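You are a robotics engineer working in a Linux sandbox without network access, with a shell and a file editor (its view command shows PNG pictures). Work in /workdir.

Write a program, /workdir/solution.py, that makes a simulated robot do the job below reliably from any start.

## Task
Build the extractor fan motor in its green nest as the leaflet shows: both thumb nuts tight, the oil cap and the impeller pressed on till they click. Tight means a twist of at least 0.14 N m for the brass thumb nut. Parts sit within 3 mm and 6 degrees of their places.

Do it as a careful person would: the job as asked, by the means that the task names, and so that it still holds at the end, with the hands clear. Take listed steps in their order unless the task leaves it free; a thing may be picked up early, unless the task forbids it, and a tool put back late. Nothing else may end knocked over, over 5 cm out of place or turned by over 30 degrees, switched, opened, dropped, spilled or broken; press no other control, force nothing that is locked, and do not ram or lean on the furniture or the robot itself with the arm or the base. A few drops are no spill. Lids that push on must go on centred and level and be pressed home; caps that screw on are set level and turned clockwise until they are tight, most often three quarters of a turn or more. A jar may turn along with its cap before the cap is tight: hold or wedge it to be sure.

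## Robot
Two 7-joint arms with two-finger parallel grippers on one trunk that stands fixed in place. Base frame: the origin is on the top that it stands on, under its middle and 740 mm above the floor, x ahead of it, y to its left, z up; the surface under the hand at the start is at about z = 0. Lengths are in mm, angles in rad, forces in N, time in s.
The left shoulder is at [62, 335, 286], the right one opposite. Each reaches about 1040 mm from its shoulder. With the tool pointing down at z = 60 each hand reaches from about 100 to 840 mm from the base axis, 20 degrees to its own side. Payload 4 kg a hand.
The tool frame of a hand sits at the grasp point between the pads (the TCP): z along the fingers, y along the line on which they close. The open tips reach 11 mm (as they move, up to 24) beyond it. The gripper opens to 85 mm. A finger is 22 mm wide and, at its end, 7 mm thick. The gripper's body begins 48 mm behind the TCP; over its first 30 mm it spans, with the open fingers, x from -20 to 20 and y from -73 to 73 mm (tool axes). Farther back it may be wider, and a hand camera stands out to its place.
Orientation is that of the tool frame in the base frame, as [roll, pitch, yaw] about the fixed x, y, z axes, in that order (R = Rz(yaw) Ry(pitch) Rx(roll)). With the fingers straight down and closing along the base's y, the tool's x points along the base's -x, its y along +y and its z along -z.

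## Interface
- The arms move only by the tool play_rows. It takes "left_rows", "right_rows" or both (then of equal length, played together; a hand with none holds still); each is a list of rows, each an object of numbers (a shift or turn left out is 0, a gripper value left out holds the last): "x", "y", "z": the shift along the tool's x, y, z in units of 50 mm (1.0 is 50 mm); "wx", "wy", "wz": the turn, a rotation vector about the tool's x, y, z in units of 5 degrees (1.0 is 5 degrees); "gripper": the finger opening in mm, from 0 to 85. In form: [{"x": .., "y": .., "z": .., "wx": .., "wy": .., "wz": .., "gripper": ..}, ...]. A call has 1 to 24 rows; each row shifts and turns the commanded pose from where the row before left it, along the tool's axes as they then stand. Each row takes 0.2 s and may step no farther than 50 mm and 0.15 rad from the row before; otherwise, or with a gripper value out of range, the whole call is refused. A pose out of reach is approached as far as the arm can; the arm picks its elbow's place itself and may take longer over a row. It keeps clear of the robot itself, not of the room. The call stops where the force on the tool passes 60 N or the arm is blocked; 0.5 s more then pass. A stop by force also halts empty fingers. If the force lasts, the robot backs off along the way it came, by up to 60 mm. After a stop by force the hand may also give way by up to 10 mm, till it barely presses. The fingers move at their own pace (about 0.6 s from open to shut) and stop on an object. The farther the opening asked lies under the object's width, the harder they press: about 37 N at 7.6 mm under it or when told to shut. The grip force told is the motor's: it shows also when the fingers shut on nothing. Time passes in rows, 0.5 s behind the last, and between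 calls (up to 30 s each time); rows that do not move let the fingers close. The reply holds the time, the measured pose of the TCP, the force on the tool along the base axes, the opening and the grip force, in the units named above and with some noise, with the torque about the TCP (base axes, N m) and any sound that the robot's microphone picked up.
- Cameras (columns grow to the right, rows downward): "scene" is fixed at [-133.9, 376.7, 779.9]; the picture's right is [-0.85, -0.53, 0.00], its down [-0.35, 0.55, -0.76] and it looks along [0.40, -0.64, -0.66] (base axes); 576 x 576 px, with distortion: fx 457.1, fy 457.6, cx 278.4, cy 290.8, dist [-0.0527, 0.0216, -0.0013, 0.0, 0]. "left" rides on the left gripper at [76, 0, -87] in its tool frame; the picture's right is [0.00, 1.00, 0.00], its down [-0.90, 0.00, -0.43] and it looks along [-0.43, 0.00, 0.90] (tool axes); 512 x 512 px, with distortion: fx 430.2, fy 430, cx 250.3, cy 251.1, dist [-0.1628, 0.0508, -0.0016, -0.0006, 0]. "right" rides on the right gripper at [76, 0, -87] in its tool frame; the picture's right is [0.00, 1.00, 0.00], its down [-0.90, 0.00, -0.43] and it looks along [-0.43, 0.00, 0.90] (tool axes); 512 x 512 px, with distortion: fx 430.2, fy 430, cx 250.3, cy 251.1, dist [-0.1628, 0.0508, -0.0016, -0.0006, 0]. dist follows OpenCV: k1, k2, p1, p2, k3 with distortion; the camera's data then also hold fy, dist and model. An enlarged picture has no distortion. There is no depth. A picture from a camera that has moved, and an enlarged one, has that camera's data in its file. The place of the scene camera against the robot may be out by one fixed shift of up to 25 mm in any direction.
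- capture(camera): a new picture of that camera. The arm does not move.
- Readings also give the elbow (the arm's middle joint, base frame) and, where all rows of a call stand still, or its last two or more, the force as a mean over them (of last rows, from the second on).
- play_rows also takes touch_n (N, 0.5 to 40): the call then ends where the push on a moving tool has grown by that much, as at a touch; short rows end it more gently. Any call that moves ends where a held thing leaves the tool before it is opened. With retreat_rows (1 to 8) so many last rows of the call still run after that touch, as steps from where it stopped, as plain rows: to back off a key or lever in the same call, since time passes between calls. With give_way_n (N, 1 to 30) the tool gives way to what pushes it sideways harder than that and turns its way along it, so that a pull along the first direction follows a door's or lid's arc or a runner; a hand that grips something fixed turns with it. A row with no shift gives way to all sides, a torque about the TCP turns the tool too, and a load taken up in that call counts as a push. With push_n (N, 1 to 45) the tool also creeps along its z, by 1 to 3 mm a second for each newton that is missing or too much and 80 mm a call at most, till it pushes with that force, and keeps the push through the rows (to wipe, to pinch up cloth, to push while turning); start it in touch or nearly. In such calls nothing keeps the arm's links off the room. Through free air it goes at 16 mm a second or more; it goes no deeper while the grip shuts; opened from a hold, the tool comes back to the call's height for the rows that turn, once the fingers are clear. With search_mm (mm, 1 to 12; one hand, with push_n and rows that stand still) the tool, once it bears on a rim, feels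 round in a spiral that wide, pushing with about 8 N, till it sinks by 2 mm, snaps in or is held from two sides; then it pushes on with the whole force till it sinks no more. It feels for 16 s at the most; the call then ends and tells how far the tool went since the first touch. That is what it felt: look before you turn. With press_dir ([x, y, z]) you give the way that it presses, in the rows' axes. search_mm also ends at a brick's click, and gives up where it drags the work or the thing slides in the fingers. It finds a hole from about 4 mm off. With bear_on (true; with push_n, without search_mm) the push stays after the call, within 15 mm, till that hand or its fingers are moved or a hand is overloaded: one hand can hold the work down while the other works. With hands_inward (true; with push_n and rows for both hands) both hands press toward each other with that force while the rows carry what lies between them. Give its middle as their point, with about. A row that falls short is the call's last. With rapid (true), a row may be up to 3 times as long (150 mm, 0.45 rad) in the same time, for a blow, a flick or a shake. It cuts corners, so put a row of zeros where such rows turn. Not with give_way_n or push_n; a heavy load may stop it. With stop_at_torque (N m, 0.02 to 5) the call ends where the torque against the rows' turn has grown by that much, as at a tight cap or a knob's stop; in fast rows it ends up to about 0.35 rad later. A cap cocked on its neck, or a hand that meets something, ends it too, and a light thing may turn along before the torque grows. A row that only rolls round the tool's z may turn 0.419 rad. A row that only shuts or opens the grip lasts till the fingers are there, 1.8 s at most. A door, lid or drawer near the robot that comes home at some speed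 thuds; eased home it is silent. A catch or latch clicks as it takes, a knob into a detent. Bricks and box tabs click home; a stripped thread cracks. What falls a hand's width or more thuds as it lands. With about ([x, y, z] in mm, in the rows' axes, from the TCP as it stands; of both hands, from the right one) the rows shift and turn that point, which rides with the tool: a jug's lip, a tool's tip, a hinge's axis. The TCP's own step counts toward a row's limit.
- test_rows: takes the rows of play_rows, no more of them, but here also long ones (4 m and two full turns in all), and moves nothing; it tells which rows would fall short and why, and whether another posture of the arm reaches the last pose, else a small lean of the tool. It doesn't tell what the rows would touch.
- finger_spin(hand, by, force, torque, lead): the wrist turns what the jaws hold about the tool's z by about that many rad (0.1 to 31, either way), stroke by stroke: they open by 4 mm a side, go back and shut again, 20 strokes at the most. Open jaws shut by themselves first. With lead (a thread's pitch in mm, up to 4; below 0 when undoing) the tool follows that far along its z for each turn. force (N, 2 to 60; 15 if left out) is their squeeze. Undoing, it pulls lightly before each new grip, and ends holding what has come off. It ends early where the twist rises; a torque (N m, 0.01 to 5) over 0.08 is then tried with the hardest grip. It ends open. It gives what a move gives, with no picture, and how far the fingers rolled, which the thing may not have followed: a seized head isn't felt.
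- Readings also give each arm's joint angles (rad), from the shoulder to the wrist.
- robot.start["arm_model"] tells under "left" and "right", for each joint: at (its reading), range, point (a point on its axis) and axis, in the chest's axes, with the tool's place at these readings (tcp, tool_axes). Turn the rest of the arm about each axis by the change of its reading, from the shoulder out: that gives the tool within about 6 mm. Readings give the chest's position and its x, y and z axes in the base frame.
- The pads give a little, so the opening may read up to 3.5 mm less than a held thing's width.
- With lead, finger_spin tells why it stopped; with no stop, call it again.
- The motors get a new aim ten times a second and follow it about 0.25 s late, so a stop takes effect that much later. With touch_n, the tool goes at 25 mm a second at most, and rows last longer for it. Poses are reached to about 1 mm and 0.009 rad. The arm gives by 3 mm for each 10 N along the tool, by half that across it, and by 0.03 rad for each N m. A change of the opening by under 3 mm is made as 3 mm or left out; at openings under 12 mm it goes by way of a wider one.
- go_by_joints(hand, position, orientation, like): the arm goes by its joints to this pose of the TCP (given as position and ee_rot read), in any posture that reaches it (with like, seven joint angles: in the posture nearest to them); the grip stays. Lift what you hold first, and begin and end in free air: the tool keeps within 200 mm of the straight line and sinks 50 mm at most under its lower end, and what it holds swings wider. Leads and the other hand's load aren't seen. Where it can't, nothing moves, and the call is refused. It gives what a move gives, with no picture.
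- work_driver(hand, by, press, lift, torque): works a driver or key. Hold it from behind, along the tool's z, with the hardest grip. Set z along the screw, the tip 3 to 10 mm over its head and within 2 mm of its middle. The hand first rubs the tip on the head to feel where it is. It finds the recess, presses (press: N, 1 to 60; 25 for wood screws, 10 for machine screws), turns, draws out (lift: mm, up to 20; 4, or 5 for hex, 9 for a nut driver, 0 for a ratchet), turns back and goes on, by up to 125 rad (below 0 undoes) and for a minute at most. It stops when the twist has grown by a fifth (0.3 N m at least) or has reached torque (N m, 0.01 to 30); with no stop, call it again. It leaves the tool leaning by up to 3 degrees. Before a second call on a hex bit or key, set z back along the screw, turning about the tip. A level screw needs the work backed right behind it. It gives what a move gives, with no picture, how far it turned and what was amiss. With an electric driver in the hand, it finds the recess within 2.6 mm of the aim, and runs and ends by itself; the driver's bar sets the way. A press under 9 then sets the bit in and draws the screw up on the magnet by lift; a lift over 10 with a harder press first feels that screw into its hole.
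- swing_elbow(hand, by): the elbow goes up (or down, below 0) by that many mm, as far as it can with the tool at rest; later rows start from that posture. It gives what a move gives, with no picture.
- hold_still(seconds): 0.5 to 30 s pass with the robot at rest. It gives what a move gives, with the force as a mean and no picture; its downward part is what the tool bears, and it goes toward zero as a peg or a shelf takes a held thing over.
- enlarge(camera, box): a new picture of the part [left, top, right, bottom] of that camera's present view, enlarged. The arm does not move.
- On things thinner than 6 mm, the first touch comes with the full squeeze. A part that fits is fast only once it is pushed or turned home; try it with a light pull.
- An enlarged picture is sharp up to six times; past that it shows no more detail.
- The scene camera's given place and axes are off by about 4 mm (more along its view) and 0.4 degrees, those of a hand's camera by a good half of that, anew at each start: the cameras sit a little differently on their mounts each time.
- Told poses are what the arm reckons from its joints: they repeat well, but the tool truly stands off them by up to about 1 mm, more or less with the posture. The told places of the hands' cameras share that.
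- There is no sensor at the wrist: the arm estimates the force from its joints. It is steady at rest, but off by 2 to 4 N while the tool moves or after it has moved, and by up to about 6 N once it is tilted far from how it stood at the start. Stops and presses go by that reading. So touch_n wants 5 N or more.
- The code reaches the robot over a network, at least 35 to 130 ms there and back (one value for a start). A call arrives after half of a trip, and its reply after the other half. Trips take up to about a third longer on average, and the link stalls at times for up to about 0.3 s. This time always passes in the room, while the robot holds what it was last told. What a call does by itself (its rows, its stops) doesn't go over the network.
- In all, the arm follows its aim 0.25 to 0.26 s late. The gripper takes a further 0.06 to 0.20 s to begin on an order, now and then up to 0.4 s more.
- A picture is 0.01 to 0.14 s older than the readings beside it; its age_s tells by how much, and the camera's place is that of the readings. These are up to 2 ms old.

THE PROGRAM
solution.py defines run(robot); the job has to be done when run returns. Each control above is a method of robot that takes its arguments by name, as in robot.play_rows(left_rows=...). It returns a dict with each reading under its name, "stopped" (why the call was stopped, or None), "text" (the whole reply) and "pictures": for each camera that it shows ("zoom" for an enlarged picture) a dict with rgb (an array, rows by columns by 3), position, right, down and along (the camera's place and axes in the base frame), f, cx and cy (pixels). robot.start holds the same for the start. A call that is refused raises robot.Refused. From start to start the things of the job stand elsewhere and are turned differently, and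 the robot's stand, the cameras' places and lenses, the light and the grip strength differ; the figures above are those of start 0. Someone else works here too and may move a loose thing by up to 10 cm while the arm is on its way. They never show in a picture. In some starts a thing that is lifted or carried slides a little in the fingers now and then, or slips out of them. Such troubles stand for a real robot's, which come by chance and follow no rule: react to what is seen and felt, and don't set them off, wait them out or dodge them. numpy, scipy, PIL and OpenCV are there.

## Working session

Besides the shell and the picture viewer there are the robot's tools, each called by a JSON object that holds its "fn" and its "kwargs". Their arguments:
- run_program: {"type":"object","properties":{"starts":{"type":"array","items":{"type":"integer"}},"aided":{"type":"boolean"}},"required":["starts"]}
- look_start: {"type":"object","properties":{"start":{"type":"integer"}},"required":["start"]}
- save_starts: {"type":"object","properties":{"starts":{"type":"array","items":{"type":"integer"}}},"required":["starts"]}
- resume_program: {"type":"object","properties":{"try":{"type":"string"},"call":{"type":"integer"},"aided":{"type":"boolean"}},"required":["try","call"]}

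Start 0 reads:
t: 0.0
left_position: [542.6, 30.2, 351.6]
left_ee_rot: [3.141, 0.0, 3.141]
left_ft_force: [0.0, 0.0, 0.0]
left_ft_torque: [0.0, 0.0, 0.0]
left_grip_width: 85.1
left_gripper_force: 0.1
left_joint angles: [0.443, 0.674, -0.29, 0.773, 0.182, 1.712, 2.494]
left_elbow: [298.2, 223.0, 615.9]
right_position: [459.2, -516.0, 348.6]
right_ee_rot: [-3.14, 0.003, 3.14]
right_ft_force: [0.0, 0.0, 0.0]
right_ft_torque: [0.0, 0.0, 0.0]
right_grip_width: 85.1
right_gripper_force: 0.1
right_joint angles: [0.129, 0.365, 0.85, 1.381, -0.272, 1.513, -2.44]
right_elbow: [215.1, -318.1, 677.0]
chest position: [-0.1, -0.1, 285.7]
chest axes: [[1.0, 0.0, 0.0], [0.0, 1.0, 0.0], [0.0, 0.0, 1.0]]
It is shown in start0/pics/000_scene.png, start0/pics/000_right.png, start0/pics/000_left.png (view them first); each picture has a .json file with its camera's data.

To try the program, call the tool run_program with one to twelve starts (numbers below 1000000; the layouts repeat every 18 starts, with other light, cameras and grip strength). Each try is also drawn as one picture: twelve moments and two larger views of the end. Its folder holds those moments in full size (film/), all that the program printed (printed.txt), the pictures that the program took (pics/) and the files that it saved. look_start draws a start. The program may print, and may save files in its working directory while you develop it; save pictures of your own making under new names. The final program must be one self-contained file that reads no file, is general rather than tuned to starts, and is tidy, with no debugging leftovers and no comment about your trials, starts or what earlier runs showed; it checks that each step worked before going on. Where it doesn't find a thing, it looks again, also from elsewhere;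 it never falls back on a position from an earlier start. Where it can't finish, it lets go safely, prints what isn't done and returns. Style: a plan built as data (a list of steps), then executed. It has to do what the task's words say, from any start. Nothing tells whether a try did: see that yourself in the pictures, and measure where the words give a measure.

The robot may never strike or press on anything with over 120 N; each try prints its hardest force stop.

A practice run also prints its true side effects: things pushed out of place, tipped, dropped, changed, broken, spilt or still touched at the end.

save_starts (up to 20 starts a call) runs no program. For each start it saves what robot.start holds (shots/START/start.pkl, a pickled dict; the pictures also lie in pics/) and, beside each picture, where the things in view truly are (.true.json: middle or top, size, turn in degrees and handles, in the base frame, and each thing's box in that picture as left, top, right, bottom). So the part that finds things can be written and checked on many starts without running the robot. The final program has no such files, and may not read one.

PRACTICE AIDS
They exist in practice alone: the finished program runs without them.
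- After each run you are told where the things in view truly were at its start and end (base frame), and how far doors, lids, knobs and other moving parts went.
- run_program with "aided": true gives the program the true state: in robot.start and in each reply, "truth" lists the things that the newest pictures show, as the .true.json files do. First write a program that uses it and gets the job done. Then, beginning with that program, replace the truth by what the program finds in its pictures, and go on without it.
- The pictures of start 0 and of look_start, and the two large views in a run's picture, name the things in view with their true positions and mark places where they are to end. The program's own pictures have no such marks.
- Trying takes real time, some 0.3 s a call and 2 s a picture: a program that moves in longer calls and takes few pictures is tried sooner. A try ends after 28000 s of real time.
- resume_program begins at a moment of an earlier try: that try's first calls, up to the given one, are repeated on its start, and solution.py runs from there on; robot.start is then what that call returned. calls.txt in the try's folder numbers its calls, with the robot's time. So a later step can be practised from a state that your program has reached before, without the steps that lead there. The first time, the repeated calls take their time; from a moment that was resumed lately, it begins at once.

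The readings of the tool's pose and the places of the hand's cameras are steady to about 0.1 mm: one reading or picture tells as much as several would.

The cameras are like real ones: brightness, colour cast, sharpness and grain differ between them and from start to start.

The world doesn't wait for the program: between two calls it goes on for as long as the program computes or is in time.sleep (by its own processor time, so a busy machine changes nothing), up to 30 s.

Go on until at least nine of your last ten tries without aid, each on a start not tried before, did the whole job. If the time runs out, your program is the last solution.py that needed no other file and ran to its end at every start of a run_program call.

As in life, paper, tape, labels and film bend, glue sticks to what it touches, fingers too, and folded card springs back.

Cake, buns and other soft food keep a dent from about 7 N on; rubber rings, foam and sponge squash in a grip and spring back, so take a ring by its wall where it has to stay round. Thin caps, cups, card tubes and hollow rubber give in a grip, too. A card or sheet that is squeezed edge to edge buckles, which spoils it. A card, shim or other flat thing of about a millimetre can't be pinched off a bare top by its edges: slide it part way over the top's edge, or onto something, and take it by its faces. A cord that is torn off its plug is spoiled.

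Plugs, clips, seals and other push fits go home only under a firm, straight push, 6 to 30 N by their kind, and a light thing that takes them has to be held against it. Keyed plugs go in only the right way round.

```bash
cd /workdir; ls -laR . | head -50; for f in start0/pics/*.json; do echo $f; cat $f; echo; done; nproc; free -g; python3 --version; pip list 2>/dev/null
```

```text
.:
total 16
drwxr-xr-x  4 agent agent 4096 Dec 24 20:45 .
drwxr-xr-x 22 root  root  4096 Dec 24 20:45 ..
drwxr-xr-x  2 agent agent 4096 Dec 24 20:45 pics
drwxr-xr-x  3 agent agent 4096 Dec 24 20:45 start0

./pics:
total 8
drwxr-xr-x 2 agent agent 4096 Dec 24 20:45 .
drwxr-xr-x 4 agent agent 4096 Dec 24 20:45 ..

./start0:
total 12
drwxr-xr-x 3 agent agent 4096 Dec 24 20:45 .
drwxr-xr-x 4 agent agent 4096 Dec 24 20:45 ..
drwxr-xr-x 2 agent agent 4096 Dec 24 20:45 pics

./start0/pics:
total 1244
drwxr-xr-x 2 agent agent   4096 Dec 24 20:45 .
drwxr-xr-x 3 agent agent   4096 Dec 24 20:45 ..
-rw-r--r-- 1 agent agent    269 Jan  1  1970 000_left.json
-rw-r--r-- 1 agent agent 387976 Jan  1  1970 000_left.png
-rw-r--r-- 1 agent agent    275 Jan  1  1970 000_right.json
-rw-r--r-- 1 agent agent 336966 Jan  1  1970 000_right.png
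-rw-r--r-- 1 agent agent    273 Jan  1  1970 000_scene.json
-rw-r--r-- 1 agent agent 522521 Jan  1  1970 000_scene.png
start0/pics/000_left.json
{"position": [468.4, 31.2, 437.2], "right": [-0.002, 1.0, 0.002], "down": [0.9023, 0.0009, 0.4311], "along": [0.4311, 0.0027, -0.9023], "f": 430.2, "cx": 250.3, "cy": 251.1, "fy": 430.0, "dist": [-0.1628, 0.0508, -0.0016, -0.0006, 0], "model": "radial", "age_s": 0.042}
start0/pics/000_right.json
{"position": [383.9, -516.4, 435.2], "right": [-0.0002, 1.0, -0.0006], "down": [0.9013, 0.0004, 0.4331], "along": [0.4331, -0.0005, -0.9013], "f": 430.2, "cx": 250.3, "cy": 251.1, "fy": 430.0, "dist": [-0.1628, 0.0508, -0.0016, -0.0006, 0], "model": "radial", "age_s": 0.034}
start0/pics/000_scene.json
{"position": [-133.9, 376.7, 779.9], "right": [-0.8452, -0.5344, 0.0], "down": [-0.3502, 0.5539, -0.7554], "along": [0.4037, -0.6385, -0.6553], "f": 457.1, "cx": 278.4, "cy": 290.8, "fy": 457.6, "dist": [-0.0527, 0.0216, -0.0013, 0.0, 0], "model": "radial", "age_s": 0.092}
2
               total        used        free      shared  buff/cache   available
Mem:               3           0           3           0           0           3
Swap:              0           0           0
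Python 3.13.15
```

View /workdir/start0/pics/000_scene.png

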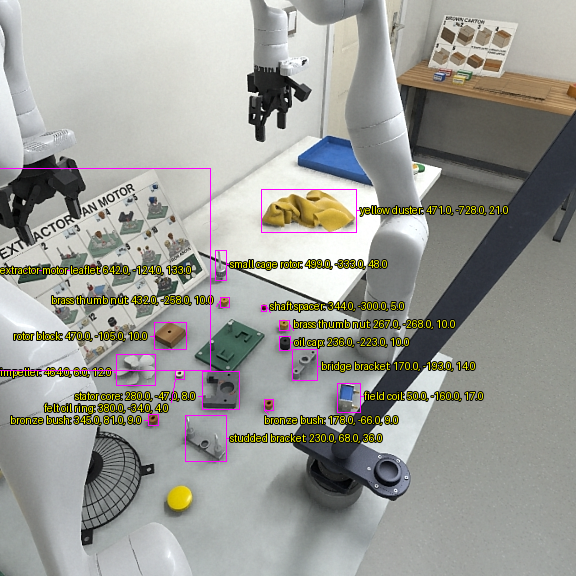

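View /workdir/start0/pics/000_right.png

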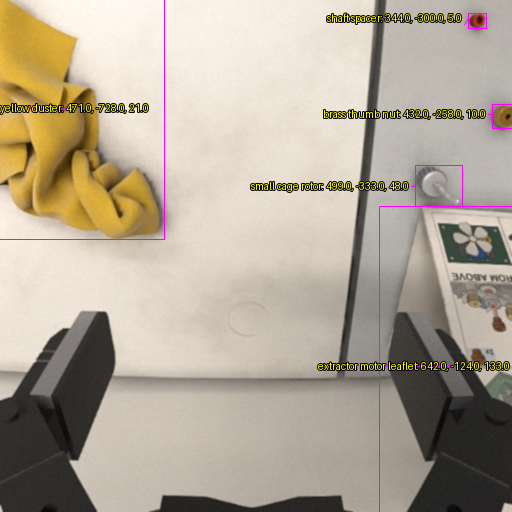

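View /workdir/start0/pics/000_left.png

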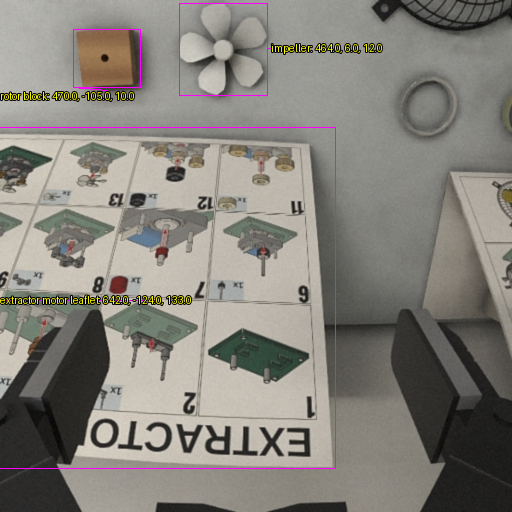

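{"fn": "save_starts", "kwargs": {"starts": [0,1,2,3,4,5,6,7,8,9,10,11,12,13,14,15,16,17]}}

```text
shots/0: start.pkl, pics/000_scene.true.json, pics/000_right.true.json, pics/000_left.true.json
shots/1: start.pkl, pics/000_scene.true.json, pics/000_right.true.json, pics/000_left.true.json
shots/2: start.pkl, pics/000_scene.true.json, pics/000_right.true.json, pics/000_left.true.json
shots/3: start.pkl, pics/000_scene.true.json, pics/000_right.true.json, pics/000_left.true.json
shots/4: start.pkl, pics/000_scene.true.json, pics/000_right.true.json, pics/000_left.true.json
shots/5: start.pkl, pics/000_scene.true.json, pics/000_right.true.json, pics/000_left.true.json
shots/6: start.pkl, pics/000_scene.true.json, pics/000_right.true.json, pics/000_left.true.json
shots/7: start.pkl, pics/000_scene.true.json, pics/000_right.true.json, pics/000_left.true.json
shots/8: start.pkl, pics/000_scene.true.json, pics/000_right.true.json, pics/000_left.true.json
shots/9: start.pkl, pics/000_scene.true.json, pics/000_right.true.json, pics/000_left.true.json
shots/10: start.pkl, pics/000_scene.true.json, pics/000_right.true.json, pics/000_left.true.json
shots/11: start.pkl, pics/000_scene.true.json, pics/000_right.true.json, pics/000_left.true.json
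shots/12: start.pkl, pics/000_scene.true.json, pics/000_right.true.json, pics/000_left.true.json
shots/13: start.pkl, pics/000_scene.true.json, pics/000_right.true.json, pics/000_left.true.json
shots/14: start.pkl, pics/000_scene.true.json, pics/000_right.true.json, pics/000_left.true.json
shots/15: start.pkl, pics/000_scene.true.json, pics/000_right.true.json, pics/000_left.true.json
shots/16: start.pkl, pics/000_scene.true.json, pics/000_right.true.json, pics/000_left.true.json
shots/17: start.pkl, pics/000_scene.true.json, pics/000_right.true.json, pics/000_left.true.json
```

```bash
cd /workdir; mkdir -p tmp; python3 -c "
import pickle, numpy as np, cv2
for g in range(2):
    ims=[]
    for s in range(9*g,9*g+9):
        d=pickle.load(open(f'shots/{s}/start.pkl','rb'))
        im=d['pictures']['scene']['rgb'][:,:,::-1].copy()
        cv2.putText(im,str(s),(10,30),0,1,(0,0,255),2)
        ims.append(im)
    cv2.imwrite(f'tmp/scenes{g}.png',np.vstack([np.hstack(ims[i*3:i*3+3]) for i in range(3)]))
"
python3 -c "
import json,pickle
for s in range(18):
    d=pickle.load(open(f'/workdir/shots/{s}/start.pkl','rb'))
    print('== start',s,d['left_position'],d['right_position'],d['chest position'],d['pictures']['scene']['position'], d['pictures']['scene']['f'],d['pictures']['left']['f'],d['pictures']['left']['rgb'].shape)
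    seen={}
    for c in ['scene','left','right']:
        t=json.load(open(f'/workdir/shots/{s}/pics/000_{c}.true.json'))
        for th in t['things']:
            seen[(th['name'],tuple(th['centre']))]=th
    print('; '.join(f\"{k[0]} {[int(v) for v in k[1]]} y{th.get('yaw')} t{th.get('tilt')}\" for k,th in seen.items()))
"
```

```text
== start 0 [542.6, 30.2, 351.6] [459.2, -516.0, 348.6] [-0.1, -0.1, 285.7] [-133.9  376.7  779.9] 457.1 430.2 (512, 512, 3)
studded bracket [230, 68, 36] y180.0 t0; bronze bush [345, 81, 9] y72.0 t0; stator core [280, -47, 8] y-59.0 t0; field coil [50, -160, 17] y110.0 t0; small cage rotor [499, -333, 48] y-114.0 t0; shaft spacer [344, -300, 5] y107.0 t0; bridge bracket [170, -193, 14] y86.0 t0; bronze bush [178, -66, 9] y2.0 t0; felt oil ring [380, -34, 4] y169.0 t0; brass thumb nut [267, -268, 10] y167.0 t0; brass thumb nut [432, -258, 10] y49.0 t0; oil cap [236, -223, 10] y-115.0 t0; impeller [464, 6, 12] y-167.0 t0; extractor motor leaflet [642, -124, 133] y-93.0 t0; rotor block [470, -105, 10] y-90.0 t0; yellow duster [471, -728, 21] yNone tNone
== start 1 [541.1, -50.8, 286.1] [401.1, -482.2, 321.5] [-0.1, 0.1, 285.8] [-90.5 245.5 812.4] 528.3 430.2 (512, 512, 3)
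studded bracket [116, -162, 36] y-87.0 t0; bronze bush [373, 75, 9] y66.0 t0; stator core [140, 11, 8] y77.0 t0; field coil [257, 56, 17] y-13.0 t0; small cage rotor [325, 40, 48] y34.0 t0; shaft spacer [73, -180, 5] y178.0 t0; bridge bracket [259, -140, 14] y-110.0 t0; bronze bush [165, -200, 9] y96.0 t0; felt oil ring [134, -310, 4] y72.0 t0; brass thumb nut [227, -229, 10] y35.0 t0; brass thumb nut [185, -251, 10] y153.0 t0; oil cap [268, -20, 10] y164.0 t0; impeller [420, -303, 12] y-54.0 t0; extractor motor leaflet [618, -159, 133] y-92.0 t0; rotor block [470, -105, 10] y-90.0 t0; chrome trim ring [515, 210, 5] y-90.0 t0
== start 2 [541.7, -41.8, 347.7] [460.4, -564.5, 272.6] [-0.1, 0.0, 285.7] [-412.6  440.5  928.4] 737.3 430.2 (512, 512, 3)
studded bracket [164, -342, 36] y17.0 t0; bronze bush [258, -24, 9] y55.0 t0; stator core [525, -30, 8] y154.0 t0; field coil [156, 2, 17] y130.0 t0; small cage rotor [340, -33, 48] y-31.0 t0; shaft spacer [243, -130, 5] y-16.0 t0; bridge bracket [315, -346, 14] y-112.0 t0; bronze bush [583, -233, 9] y-19.0 t0; felt oil ring [351, -110, 4] y-131.0 t0; brass thumb nut [237, -345, 10] y-162.0 t0; brass thumb nut [294, -183, 10] y-109.0 t0; oil cap [183, -153, 10] y-19.0 t0; impeller [442, -369, 12] y85.0 t0; yellow duster [521, -778, 21] yNone tNone; extractor motor leaflet [713, -209, 133] y-92.0 t0; rotor block [520, -155, 10] y-90.0 t0
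== start 3 [452.5, -77.8, 351.6] [467.4, -589.7, 251.9] [-0.1, 0.0, 285.9] [   96.6 -1009.5   645.7] 515.3 430.2 (512, 512, 3)
studded bracket [148, -13, 36] y46.0 t0; bronze bush [271, -252, 9] y53.0 t0; stator core [302, -47, 8] y164.0 t0; field coil [155, -247, 17] y86.0 t0; small cage rotor [541, 30, 48] y-87.0 t0; shaft spacer [494, -208, 5] y98.0 t0; bridge bracket [162, -390, 14] y-10.0 t0; bronze bush [514, -242, 9] y93.0 t0; felt oil ring [411, -372, 4] y-12.0 t0; brass thumb nut [187, -330, 10] y-97.0 t0; brass thumb nut [330, -267, 10] y-113.0 t0; oil cap [363, -335, 10] y156.0 t0; impeller [505, -324, 12] y-149.0 t0; yellow duster [521, -778, 21] yNone tNone; rotor block [520, -155, 10] y-90.0 t0; extractor motor leaflet [714, -172, 133] y-90.0 t0
== start 4 [375.0, -30.6, 261.1] [416.3, -442.3, 309.3] [-0.0, 0.1, 285.8] [-314.1  379.2 1037.5] 730.1 430.2 (512, 512, 3)
studded bracket [176, -299, 36] y-156.0 t0; bronze bush [482, -20, 9] y23.0 t0; stator core [288, -29, 8] y-89.0 t0; field coil [367, -66, 17] y111.0 t0; small cage rotor [557, -214, 48] y93.0 t0; shaft spacer [251, -342, 5] y-25.0 t0; bridge bracket [366, -287, 14] y170.0 t0; bronze bush [288, -213, 9] y102.0 t0; felt oil ring [468, -185, 4] y-24.0 t0; brass thumb nut [228, -393, 10] y129.0 t0; brass thumb nut [533, -267, 10] y-124.0 t0; oil cap [314, -360, 10] y88.0 t0; impeller [501, -355, 12] y-176.0 t0; domed wire guard [405, 177, 30] y-90.0 t0; rotor block [520, -155, 10] y-90.0 t0; centre cap [250, 120, 10] y-90.0 t0
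== start 5 [375.5, -21.8, 259.9] [171.9, -662.0, 341.3] [0.0, -0.2, 285.9] [-165.   159.  1112.2] 743.7 430.2 (512, 512, 3)
studded bracket [277, -209, 36] y66.0 t0; bronze bush [485, -297, 9] y93.0 t0; stator core [201, -428, 8] y-131.0 t0; field coil [355, -246, 17] y9.0 t0; small cage rotor [340, -510, 48] y-70.0 t0; shaft spacer [417, -277, 5] y-59.0 t0; bridge bracket [332, -569, 14] y10.0 t0; bronze bush [286, -350, 9] y-16.0 t0; felt oil ring [189, -577, 4] y-129.0 t0; brass thumb nut [465, -482, 10] y-21.0 t90; brass thumb nut [100, -572, 10] y144.0 t0; oil cap [107, -470, 10] y80.0 t0; impeller [513, -495, 12] y-91.0 t0; domed wire guard [405, -23, 30] y-90.0 t0; push-on retainer [250, -6, 8] y-90.0 t0; centre cap [250, -80, 10] y-90.0 t0
== start 6 [460.1, -6.2, 357.7] [415.2, -627.5, 304.8] [-0.0, -0.1, 285.8] [  38. -988.  591.] 524.0 430.2 (512, 512, 3)
studded bracket [283, -88, 36] y68.0 t0; bronze bush [249, -376, 9] y117.0 t0; stator core [371, -90, 8] y-114.0 t0; field coil [205, -224, 17] y-121.0 t0; small cage rotor [539, -158, 48] y-35.0 t0; shaft spacer [286, -292, 5] y-177.0 t0; bridge bracket [386, -208, 14] y40.0 t0; bronze bush [120, -412, 9] y148.0 t0; felt oil ring [479, -353, 4] y-178.0 t0; brass thumb nut [355, -448, 10] y-178.0 t0; brass thumb nut [555, -355, 10] y-25.0 t0; oil cap [151, -352, 10] y103.0 t0; impeller [532, -440, 12] y-167.0 t0; domed wire guard [405, 77, 30] y-90.0 t0; chrome trim ring [565, 60, 5] y-90.0 t0; small fan motor [561, 170, 60] y-90.0 t0
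== start 7 [453.7, -73.7, 358.1] [359.7, -491.8, 343.9] [-0.2, 0.1, 285.8] [-170.2  297.9 1084.7] 743.7 430.2 (512, 512, 3)
studded bracket [247, -34, 36] y-174.0 t0; bronze bush [154, -278, 9] y55.0 t0; stator core [342, -164, 8] y44.0 t0; field coil [359, -73, 17] y4.0 t0; small cage rotor [245, -121, 48] y62.0 t0; shaft spacer [499, -303, 5] y114.0 t0; bridge bracket [239, -442, 14] y102.0 t0; bronze bush [193, -218, 9] y-35.0 t0; felt oil ring [462, -158, 4] y-58.0 t0; brass thumb nut [547, -315, 10] y-12.0 t0; brass thumb nut [302, -292, 10] y-37.0 t0; impeller [451, -473, 12] y6.0 t0; domed wire guard [405, 77, 30] y-90.0 t0; chrome trim ring [565, 60, 5] y-90.0 t0; rotor block [520, -255, 10] y-90.0 t0; centre cap [250, 20, 10] y-90.0 t0
== start 8 [542.8, 6.0, 337.7] [566.6, -426.2, 249.4] [-0.0, 0.0, 285.9] [-185.6  369.2  615.6] 541.7 430.2 (512, 512, 3)
studded bracket [230, 25, 36] y94.0 t0; bronze bush [161, -101, 9] y169.0 t0; stator core [98, -189, 8] y-111.0 t0; field coil [460, 52, 17] y6.0 t0; small cage rotor [426, -12, 48] y71.0 t0; shaft spacer [343, 18, 5] y-3.0 t0; bridge bracket [203, -225, 14] y-92.0 t0; bronze bush [311, -305, 9] y-105.0 t0; felt oil ring [490, -347, 4] y140.0 t0; brass thumb nut [226, -140, 10] y-94.0 t0; brass thumb nut [307, -44, 10] y76.0 t0; oil cap [265, -185, 10] y-88.0 t0; impeller [482, -231, 12] y-93.0 t0; extractor motor leaflet [652, -127, 133] y-91.0 t0; rotor block [470, -105, 10] y-90.0 t0; yellow duster [471, -728, 21] yNone tNone
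== start 9 [451.8, -86.0, 275.5] [452.0, -515.5, 333.5] [-0.0, -0.1, 285.8] [ -15.5 -203.6 1035.6] 506.0 430.2 (512, 512, 3)
studded bracket [73, -241, 36] y-173.0 t0; bronze bush [430, -21, 9] y151.0 t0; stator core [297, 2, 8] y95.0 t0; field coil [381, 86, 17] y115.0 t0; small cage rotor [255, -253, 48] y0.0 t0; shaft spacer [310, -315, 5] y-59.0 t0; bridge bracket [184, -72, 14] y-46.0 t0; bronze bush [396, -286, 9] y-142.0 t0; felt oil ring [374, -27, 4] y75.0 t0; brass thumb nut [147, -261, 10] y1.0 t0; brass thumb nut [352, -338, 10] y-139.0 t0; oil cap [221, -330, 10] y4.0 t0; impeller [480, -250, 12] y-102.0 t0; rotor block [470, -105, 10] y-90.0 t0; extractor motor leaflet [660, -140, 133] y-93.0 t0; yellow duster [471, -728, 21] yNone tNone
== start 10 [454.2, -73.4, 359.1] [388.3, -492.6, 300.0] [0.0, 0.1, 285.8] [ -360.5 -1232.5   999. ] 743.7 430.2 (512, 512, 3)
studded bracket [206, -378, 36] y-143.0 t0; bronze bush [259, -567, 9] y-14.0 t0; stator core [438, -591, 8] y159.0 t0; field coil [416, -360, 17] y121.0 t0; small cage rotor [323, -365, 48] y5.0 t0; shaft spacer [246, -618, 5] y117.0 t0; bridge bracket [45, -639, 14] y118.0 t0; bronze bush [210, -293, 9] y-36.0 t0; felt oil ring [97, -547, 4] y-23.0 t0; brass thumb nut [511, -716, 10] y-89.0 t0; brass thumb nut [210, -536, 10] y109.0 t0; oil cap [222, -714, 10] y141.0 t0; impeller [419, -710, 12] y-105.0 t0; rotor block [470, -505, 10] y-90.0 t0; extractor motor leaflet [637, -456, 133] y-86.0 t0; small fan motor [511, -80, 60] y-90.0 t0
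== start 11 [374.7, -32.5, 335.0] [428.5, -457.7, 274.6] [0.0, 0.0, 285.6] [-215.4  199.2  727. ] 557.8 430.2 (512, 512, 3)
bronze bush [435, -236, 9] y114.0 t0; stator core [214, -188, 8] y-20.0 t0; field coil [327, -126, 17] y96.0 t0; small cage rotor [501, -551, 48] y34.0 t0; shaft spacer [380, -213, 5] y-120.0 t0; bridge bracket [178, -314, 14] y-177.0 t0; felt oil ring [255, -316, 4] y-36.0 t0; brass thumb nut [257, -450, 10] y50.0 t0; brass thumb nut [376, -559, 10] y26.0 t0; oil cap [311, -192, 10] y-68.0 t0; impeller [479, -436, 12] y-71.0 t0; rotor block [470, -305, 10] y-90.0 t0; extractor motor leaflet [659, -359, 133] y-93.0 t0; domed wire guard [355, 27, 30] y-90.0 t0; chrome trim ring [515, 10, 5] y-90.0 t0; centre cap [200, -30, 10] y-90.0 t0
== start 12 [539.1, -67.7, 331.7] [433.3, -525.5, 276.3] [-0.0, -0.0, 286.0] [-104.   236.6  810.8] 570.4 430.2 (512, 512, 3)
studded bracket [137, -11, 36] y11.0 t0; bronze bush [410, -312, 9] y6.0 t0; stator core [350, -80, 8] y86.0 t0; field coil [442, -103, 17] y174.0 t0; small cage rotor [326, -306, 48] y91.0 t0; shaft spacer [283, -371, 5] y144.0 t0; bridge bracket [141, -246, 14] y96.0 t0; bronze bush [310, 52, 9] y-100.0 t0; felt oil ring [291, -265, 4] y76.0 t0; brass thumb nut [284, -227, 10] y2.0 t0; brass thumb nut [359, -370, 10] y-135.0 t0; oil cap [242, -136, 10] y-65.0 t0; impeller [502, -318, 12] y-158.0 t0; extractor motor leaflet [715, -195, 133] y-90.0 t0; rotor block [520, -155, 10] y-90.0 t0; yellow duster [521, -778, 21] yNone tNone
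== start 13 [376.3, -13.0, 253.5] [416.3, -478.3, 336.6] [-0.2, -0.1, 285.7] [ -184.3 -1100.2   881.5] 715.4 430.2 (512, 512, 3)
studded bracket [200, -192, 36] y45.0 t0; bronze bush [463, -335, 9] y-24.0 t0; stator core [287, -84, 8] y-9.0 t0; field coil [460, -142, 17] y-146.0 t0; small cage rotor [529, -169, 48] y24.0 t0; shaft spacer [307, -279, 5] y95.0 t0; bridge bracket [425, -204, 14] y178.0 t0; bronze bush [480, -65, 9] y145.0 t0; felt oil ring [303, -318, 4] y24.0 t0; brass thumb nut [181, -394, 10] y-130.0 t0; brass thumb nut [292, -382, 10] y60.0 t0; oil cap [241, -338, 10] y-61.0 t0; impeller [524, -440, 12] y177.0 t0; domed wire guard [405, 77, 30] y-90.0 t0; centre cap [250, 20, 10] y-90.0 t0; push-on retainer [250, 94, 8] y-90.0 t0
== start 14 [374.6, -36.5, 356.9] [476.8, -494.5, 322.6] [-0.1, 0.3, 285.9] [    1.6 -1228.5   752. ] 738.9 430.2 (512, 512, 3)
studded bracket [193, -346, 36] y-41.0 t0; bronze bush [291, -135, 9] y-47.0 t0; stator core [307, 5, 8] y72.0 t0; field coil [186, -55, 17] y-169.0 t0; small cage rotor [266, -225, 48] y153.0 t0; shaft spacer [251, -268, 5] y82.0 t0; bridge bracket [171, -236, 14] y160.0 t0; bronze bush [404, -16, 9] y-55.0 t0; felt oil ring [507, -260, 4] y-17.0 t0; brass thumb nut [420, -360, 10] y143.0 t0; brass thumb nut [509, -218, 10] y95.0 t0; oil cap [347, -368, 10] y-3.0 t0; impeller [486, -19, 12] y-180.0 t0; domed wire guard [405, 177, 30] y-90.0 t0; rotor block [520, -155, 10] y-90.0 t0; centre cap [250, 120, 10] y-90.0 t0
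== start 15 [375.0, -35.9, 350.3] [396.1, -486.3, 287.0] [-0.1, -0.1, 285.8] [-173.2  269.3  793.3] 518.1 430.2 (512, 512, 3)
studded bracket [288, -51, 36] y-7.0 t0; bronze bush [153, 73, 9] y53.0 t0; stator core [106, -156, 8] y-172.0 t0; field coil [405, 19, 17] y21.0 t0; small cage rotor [214, -131, 48] y0.0 t0; shaft spacer [258, -157, 5] y64.0 t0; bridge bracket [125, -251, 14] y-15.0 t0; bronze bush [242, 104, 9] y-82.0 t0; felt oil ring [413, -144, 4] y159.0 t0; brass thumb nut [350, -257, 10] y-142.0 t0; brass thumb nut [368, -355, 10] y176.0 t0; oil cap [211, -268, 10] y-87.0 t0; impeller [448, -238, 12] y-37.0 t0; rotor block [470, -105, 10] y-90.0 t0; yellow duster [471, -728, 21] yNone tNone; extractor motor leaflet [645, -125, 133] y-95.0 t0
== start 16 [451.8, -85.3, 263.0] [434.0, -453.0, 258.6] [0.1, 0.0, 285.6] [  29.9 -858.7  643.1] 590.0 430.2 (512, 512, 3)
studded bracket [302, -135, 36] y-134.0 t0; bronze bush [484, -199, 9] y-94.0 t0; stator core [171, -276, 8] y-102.0 t0; field coil [297, -270, 17] y-4.0 t0; small cage rotor [409, -491, 48] y56.0 t0; shaft spacer [226, -78, 5] y119.0 t0; bridge bracket [292, -421, 14] y101.0 t0; bronze bush [551, -329, 9] y-56.0 t0; felt oil ring [413, -177, 4] y45.0 t0; brass thumb nut [307, -518, 10] y161.0 t0; brass thumb nut [439, -380, 11] y167.0 t9; oil cap [232, -355, 10] y-155.0 t0; impeller [527, -423, 12] y-132.0 t0; domed wire guard [405, 77, 30] y-90.0 t0; rotor block [520, -255, 10] y-90.0 t0; chrome trim ring [565, 60, 5] y-90.0 t0
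== start 17 [371.8, -57.5, 346.4] [456.7, -517.1, 311.6] [-0.2, 0.2, 285.9] [-182.2  253.5  666.8] 682.3 430.2 (512, 512, 3)
studded bracket [210, -83, 36] y-58.0 t0; bronze bush [390, -36, 9] y-175.0 t0; stator core [518, -49, 8] y-24.0 t0; field coil [296, 9, 17] y-27.0 t0; small cage rotor [493, -252, 48] y49.0 t0; shaft spacer [460, 29, 5] y73.0 t0; bridge bracket [237, -227, 14] y-65.0 t0; bronze bush [303, -357, 9] y85.0 t0; felt oil ring [373, -109, 4] y-43.0 t0; brass thumb nut [399, -373, 10] y6.0 t0; brass thumb nut [226, -332, 10] y74.0 t0; oil cap [169, -364, 10] y-56.0 t0; impeller [508, -347, 12] y96.0 t0; rotor block [520, -155, 10] y-90.0 t0; yellow duster [521, -778, 21] yNone tNone; domed wire guard [405, 177, 30] y-90.0 t0
```

View /workdir/tmp/scenes0.png

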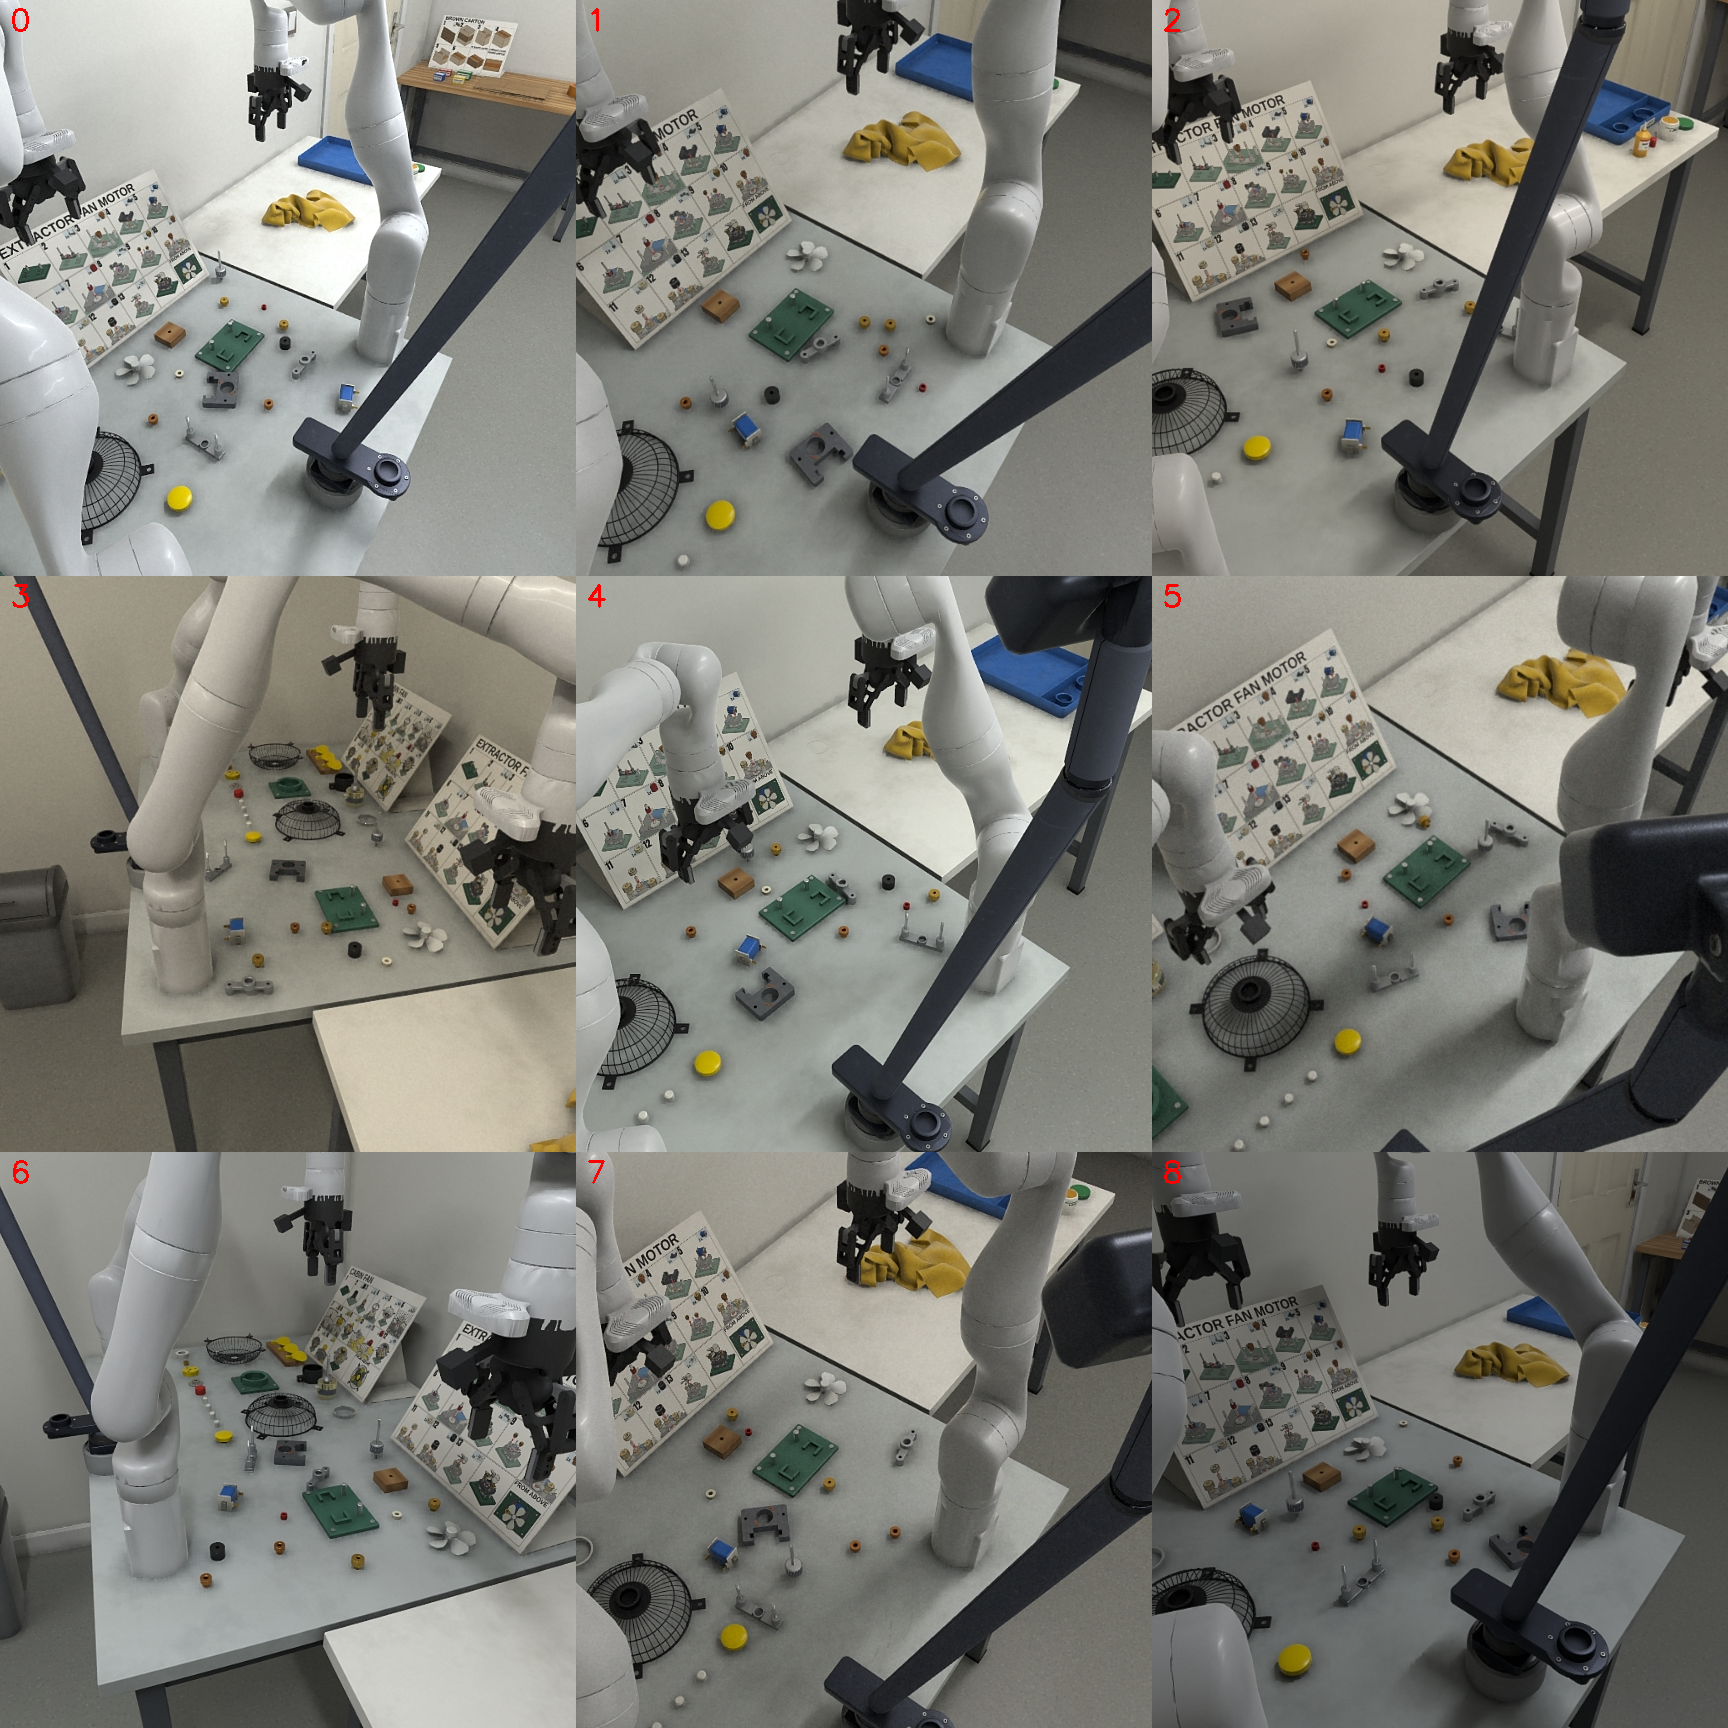

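View /workdir/tmp/scenes1.png

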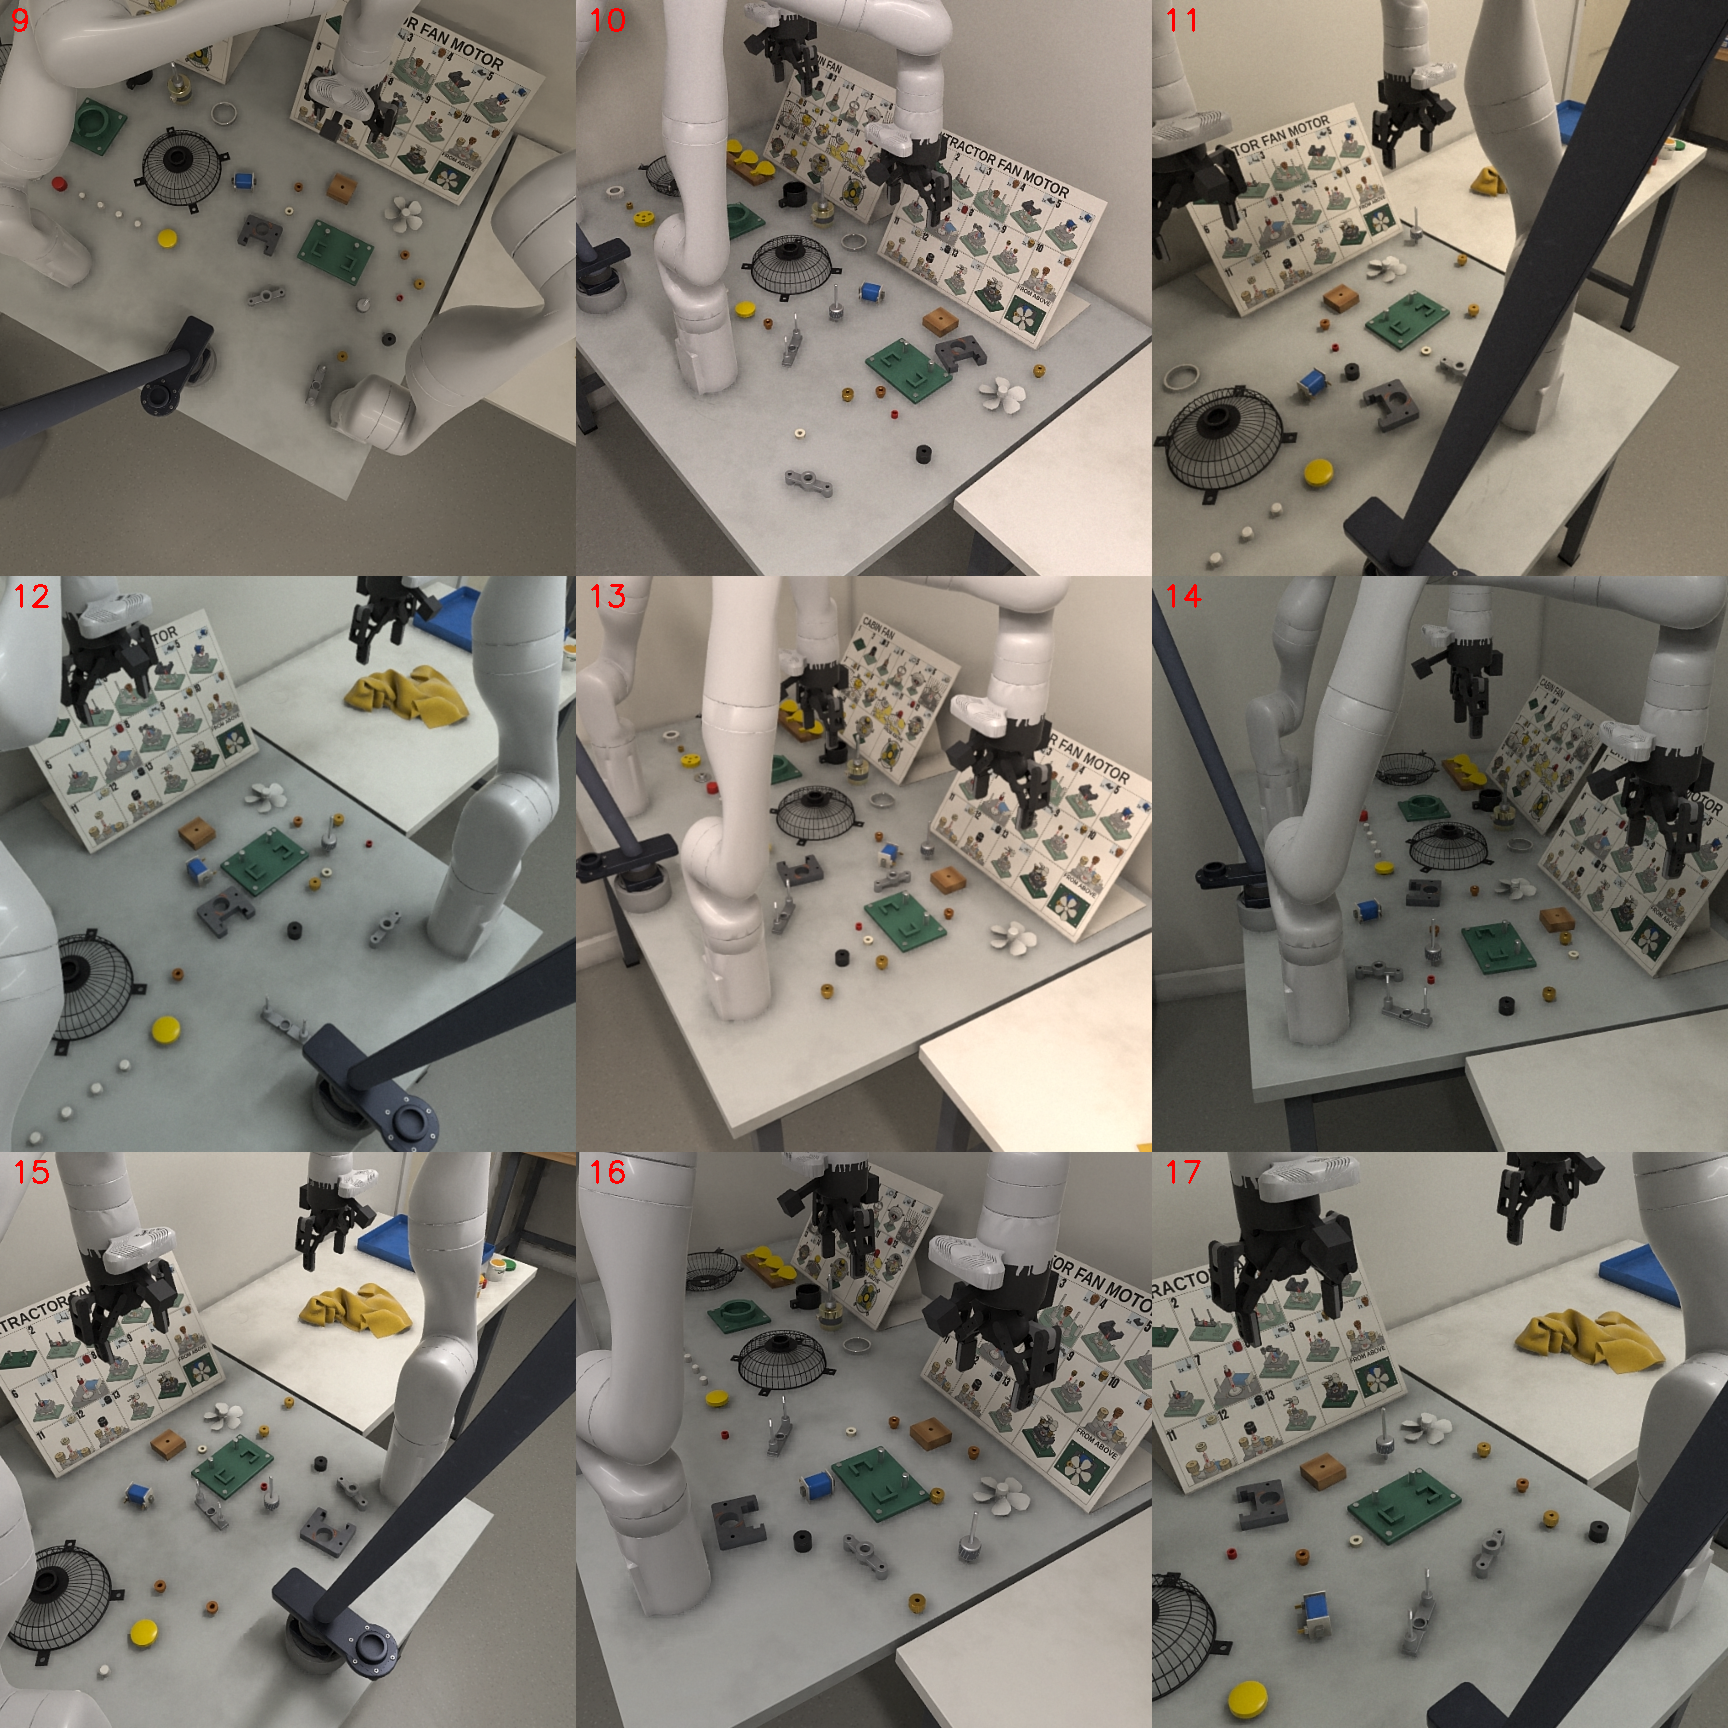

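```bash
cd /workdir; mkdir -p dev; cat > dev/xlib.py <<'EOF'
import numpy as np, cv2, pickle, math, time
from scipy.spatial.transform import Rotation as Rot

def rpy(v): return Rot.from_euler('xyz', v).as_matrix()
def Rz(a): return Rot.from_euler('z', a).as_matrix()
def Ry(a): return Rot.from_euler('y', a).as_matrix()
def Rx(a): return Rot.from_euler('x', a).as_matrix()
DOWN = np.diag([-1., 1., -1.])
CAM = np.array([76., 0, -87.])
CAM_AX = np.array([[0,1,0],[-0.9022,0,-0.4313],[-0.4313,0,0.9022]]).T

class X:
    def __init__(s, robot):
        s.r = robot; s.last = robot.start; s.n = 0
    def pose(s, h):
        return np.array(s.last[h+'_position']), rpy(s.last[h+'_ee_rot'])
    def upd(s, rep):
        s.last = {**s.last, **rep}; return rep
    def move(s, h, p, R=None, g=None, step=45, **kw):
        p0, R0 = s.pose(h)
        if R is None: R = R0
        p = np.array(p, float)
        rv = Rot.from_matrix(R0.T @ R).as_rotvec()
        n = max(1, int(np.ceil(np.linalg.norm(p-p0)/step)), int(np.ceil(np.linalg.norm(rv)/0.14)))
        rows = []
        for i in range(n):
            Ri = R0 @ Rot.from_rotvec(rv*i/n).as_matrix()
            d = Ri.T @ (p-p0)/n/50; w = np.degrees(rv/n)/5
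            row = dict(x=d[0], y=d[1], z=d[2], wx=w[0], wy=w[1], wz=w[2])
            row = {k: float(v) for k, v in row.items()}
            if g is not None: row['gripper'] = g
            rows.append(row)
        for i in range(0, n, 24):
            rep = s.upd(s.r.play_rows(**{h+'_rows': rows[i:i+24]}, **kw))
            if rep['stopped']: print('stopped', rep['stopped']); break
        return rep
    def save(s, name, pic):
        pickle.dump(pic, open(name+'.pkl', 'wb'))
    def cap(s, cam, name):
        rep = s.r.capture(camera=cam); pic = rep['pictures'][cam]; s.save(name, pic); return pic
    def zoom(s, cam, box, name):
        rep = s.r.enlarge(camera=cam, box=[int(v) for v in box]); pic = rep['pictures']['zoom']; s.save(name, pic); return pic

def project(pic, P):
    P = np.atleast_2d(P) - pic['position']
    x = P @ pic['right']; y = P @ pic['down']; z = P @ pic['along']
    x = x/z; y = y/z
    if 'dist' in pic and pic['dist'] is not None:
        k1,k2,p1,p2,k3 = pic['dist']; r2 = x*x+y*y
        k = 1+k1*r2+k2*r2*r2+k3*r2**3
        x, y = x*k+2*p1*x*y+p2*(r2+2*x*x), y*k+p1*(r2+2*y*y)+2*p2*x*y
    return np.stack([pic['cx']+pic['f']*x, pic['cy']+pic.get('fy', pic['f'])*y], -1)
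EOF
cat > dev/e1.py <<'EOF'
def run(robot):
    x = X(robot)
    p, R = x.pose('left')
    rep = x.move('left', [400, 300, 350], DOWN)
    print(rep['text']); print(rep.keys(), rep['pictures'].keys())
    R = Ry(-np.radians(28)) @ DOWN
    cam = np.array([330, -124, 370.])
    x.move('right', [450, -400, 350], DOWN)
    rep = x.move('right', cam - R @ CAM, R)
    print(rep['text'])
    pic = x.cap('right', 'leaf')
    t=time.time()
    rep = robot.enlarge(camera='right', box=[100,100,228,228])
    print(rep['text'], {k:(v if k!='rgb' else v.shape) for k,v in rep['pictures']['zoom'].items()}, time.time()-t)
EOF
cat dev/xlib.py dev/e1.py > solution.py
```

```text
(no output)
```

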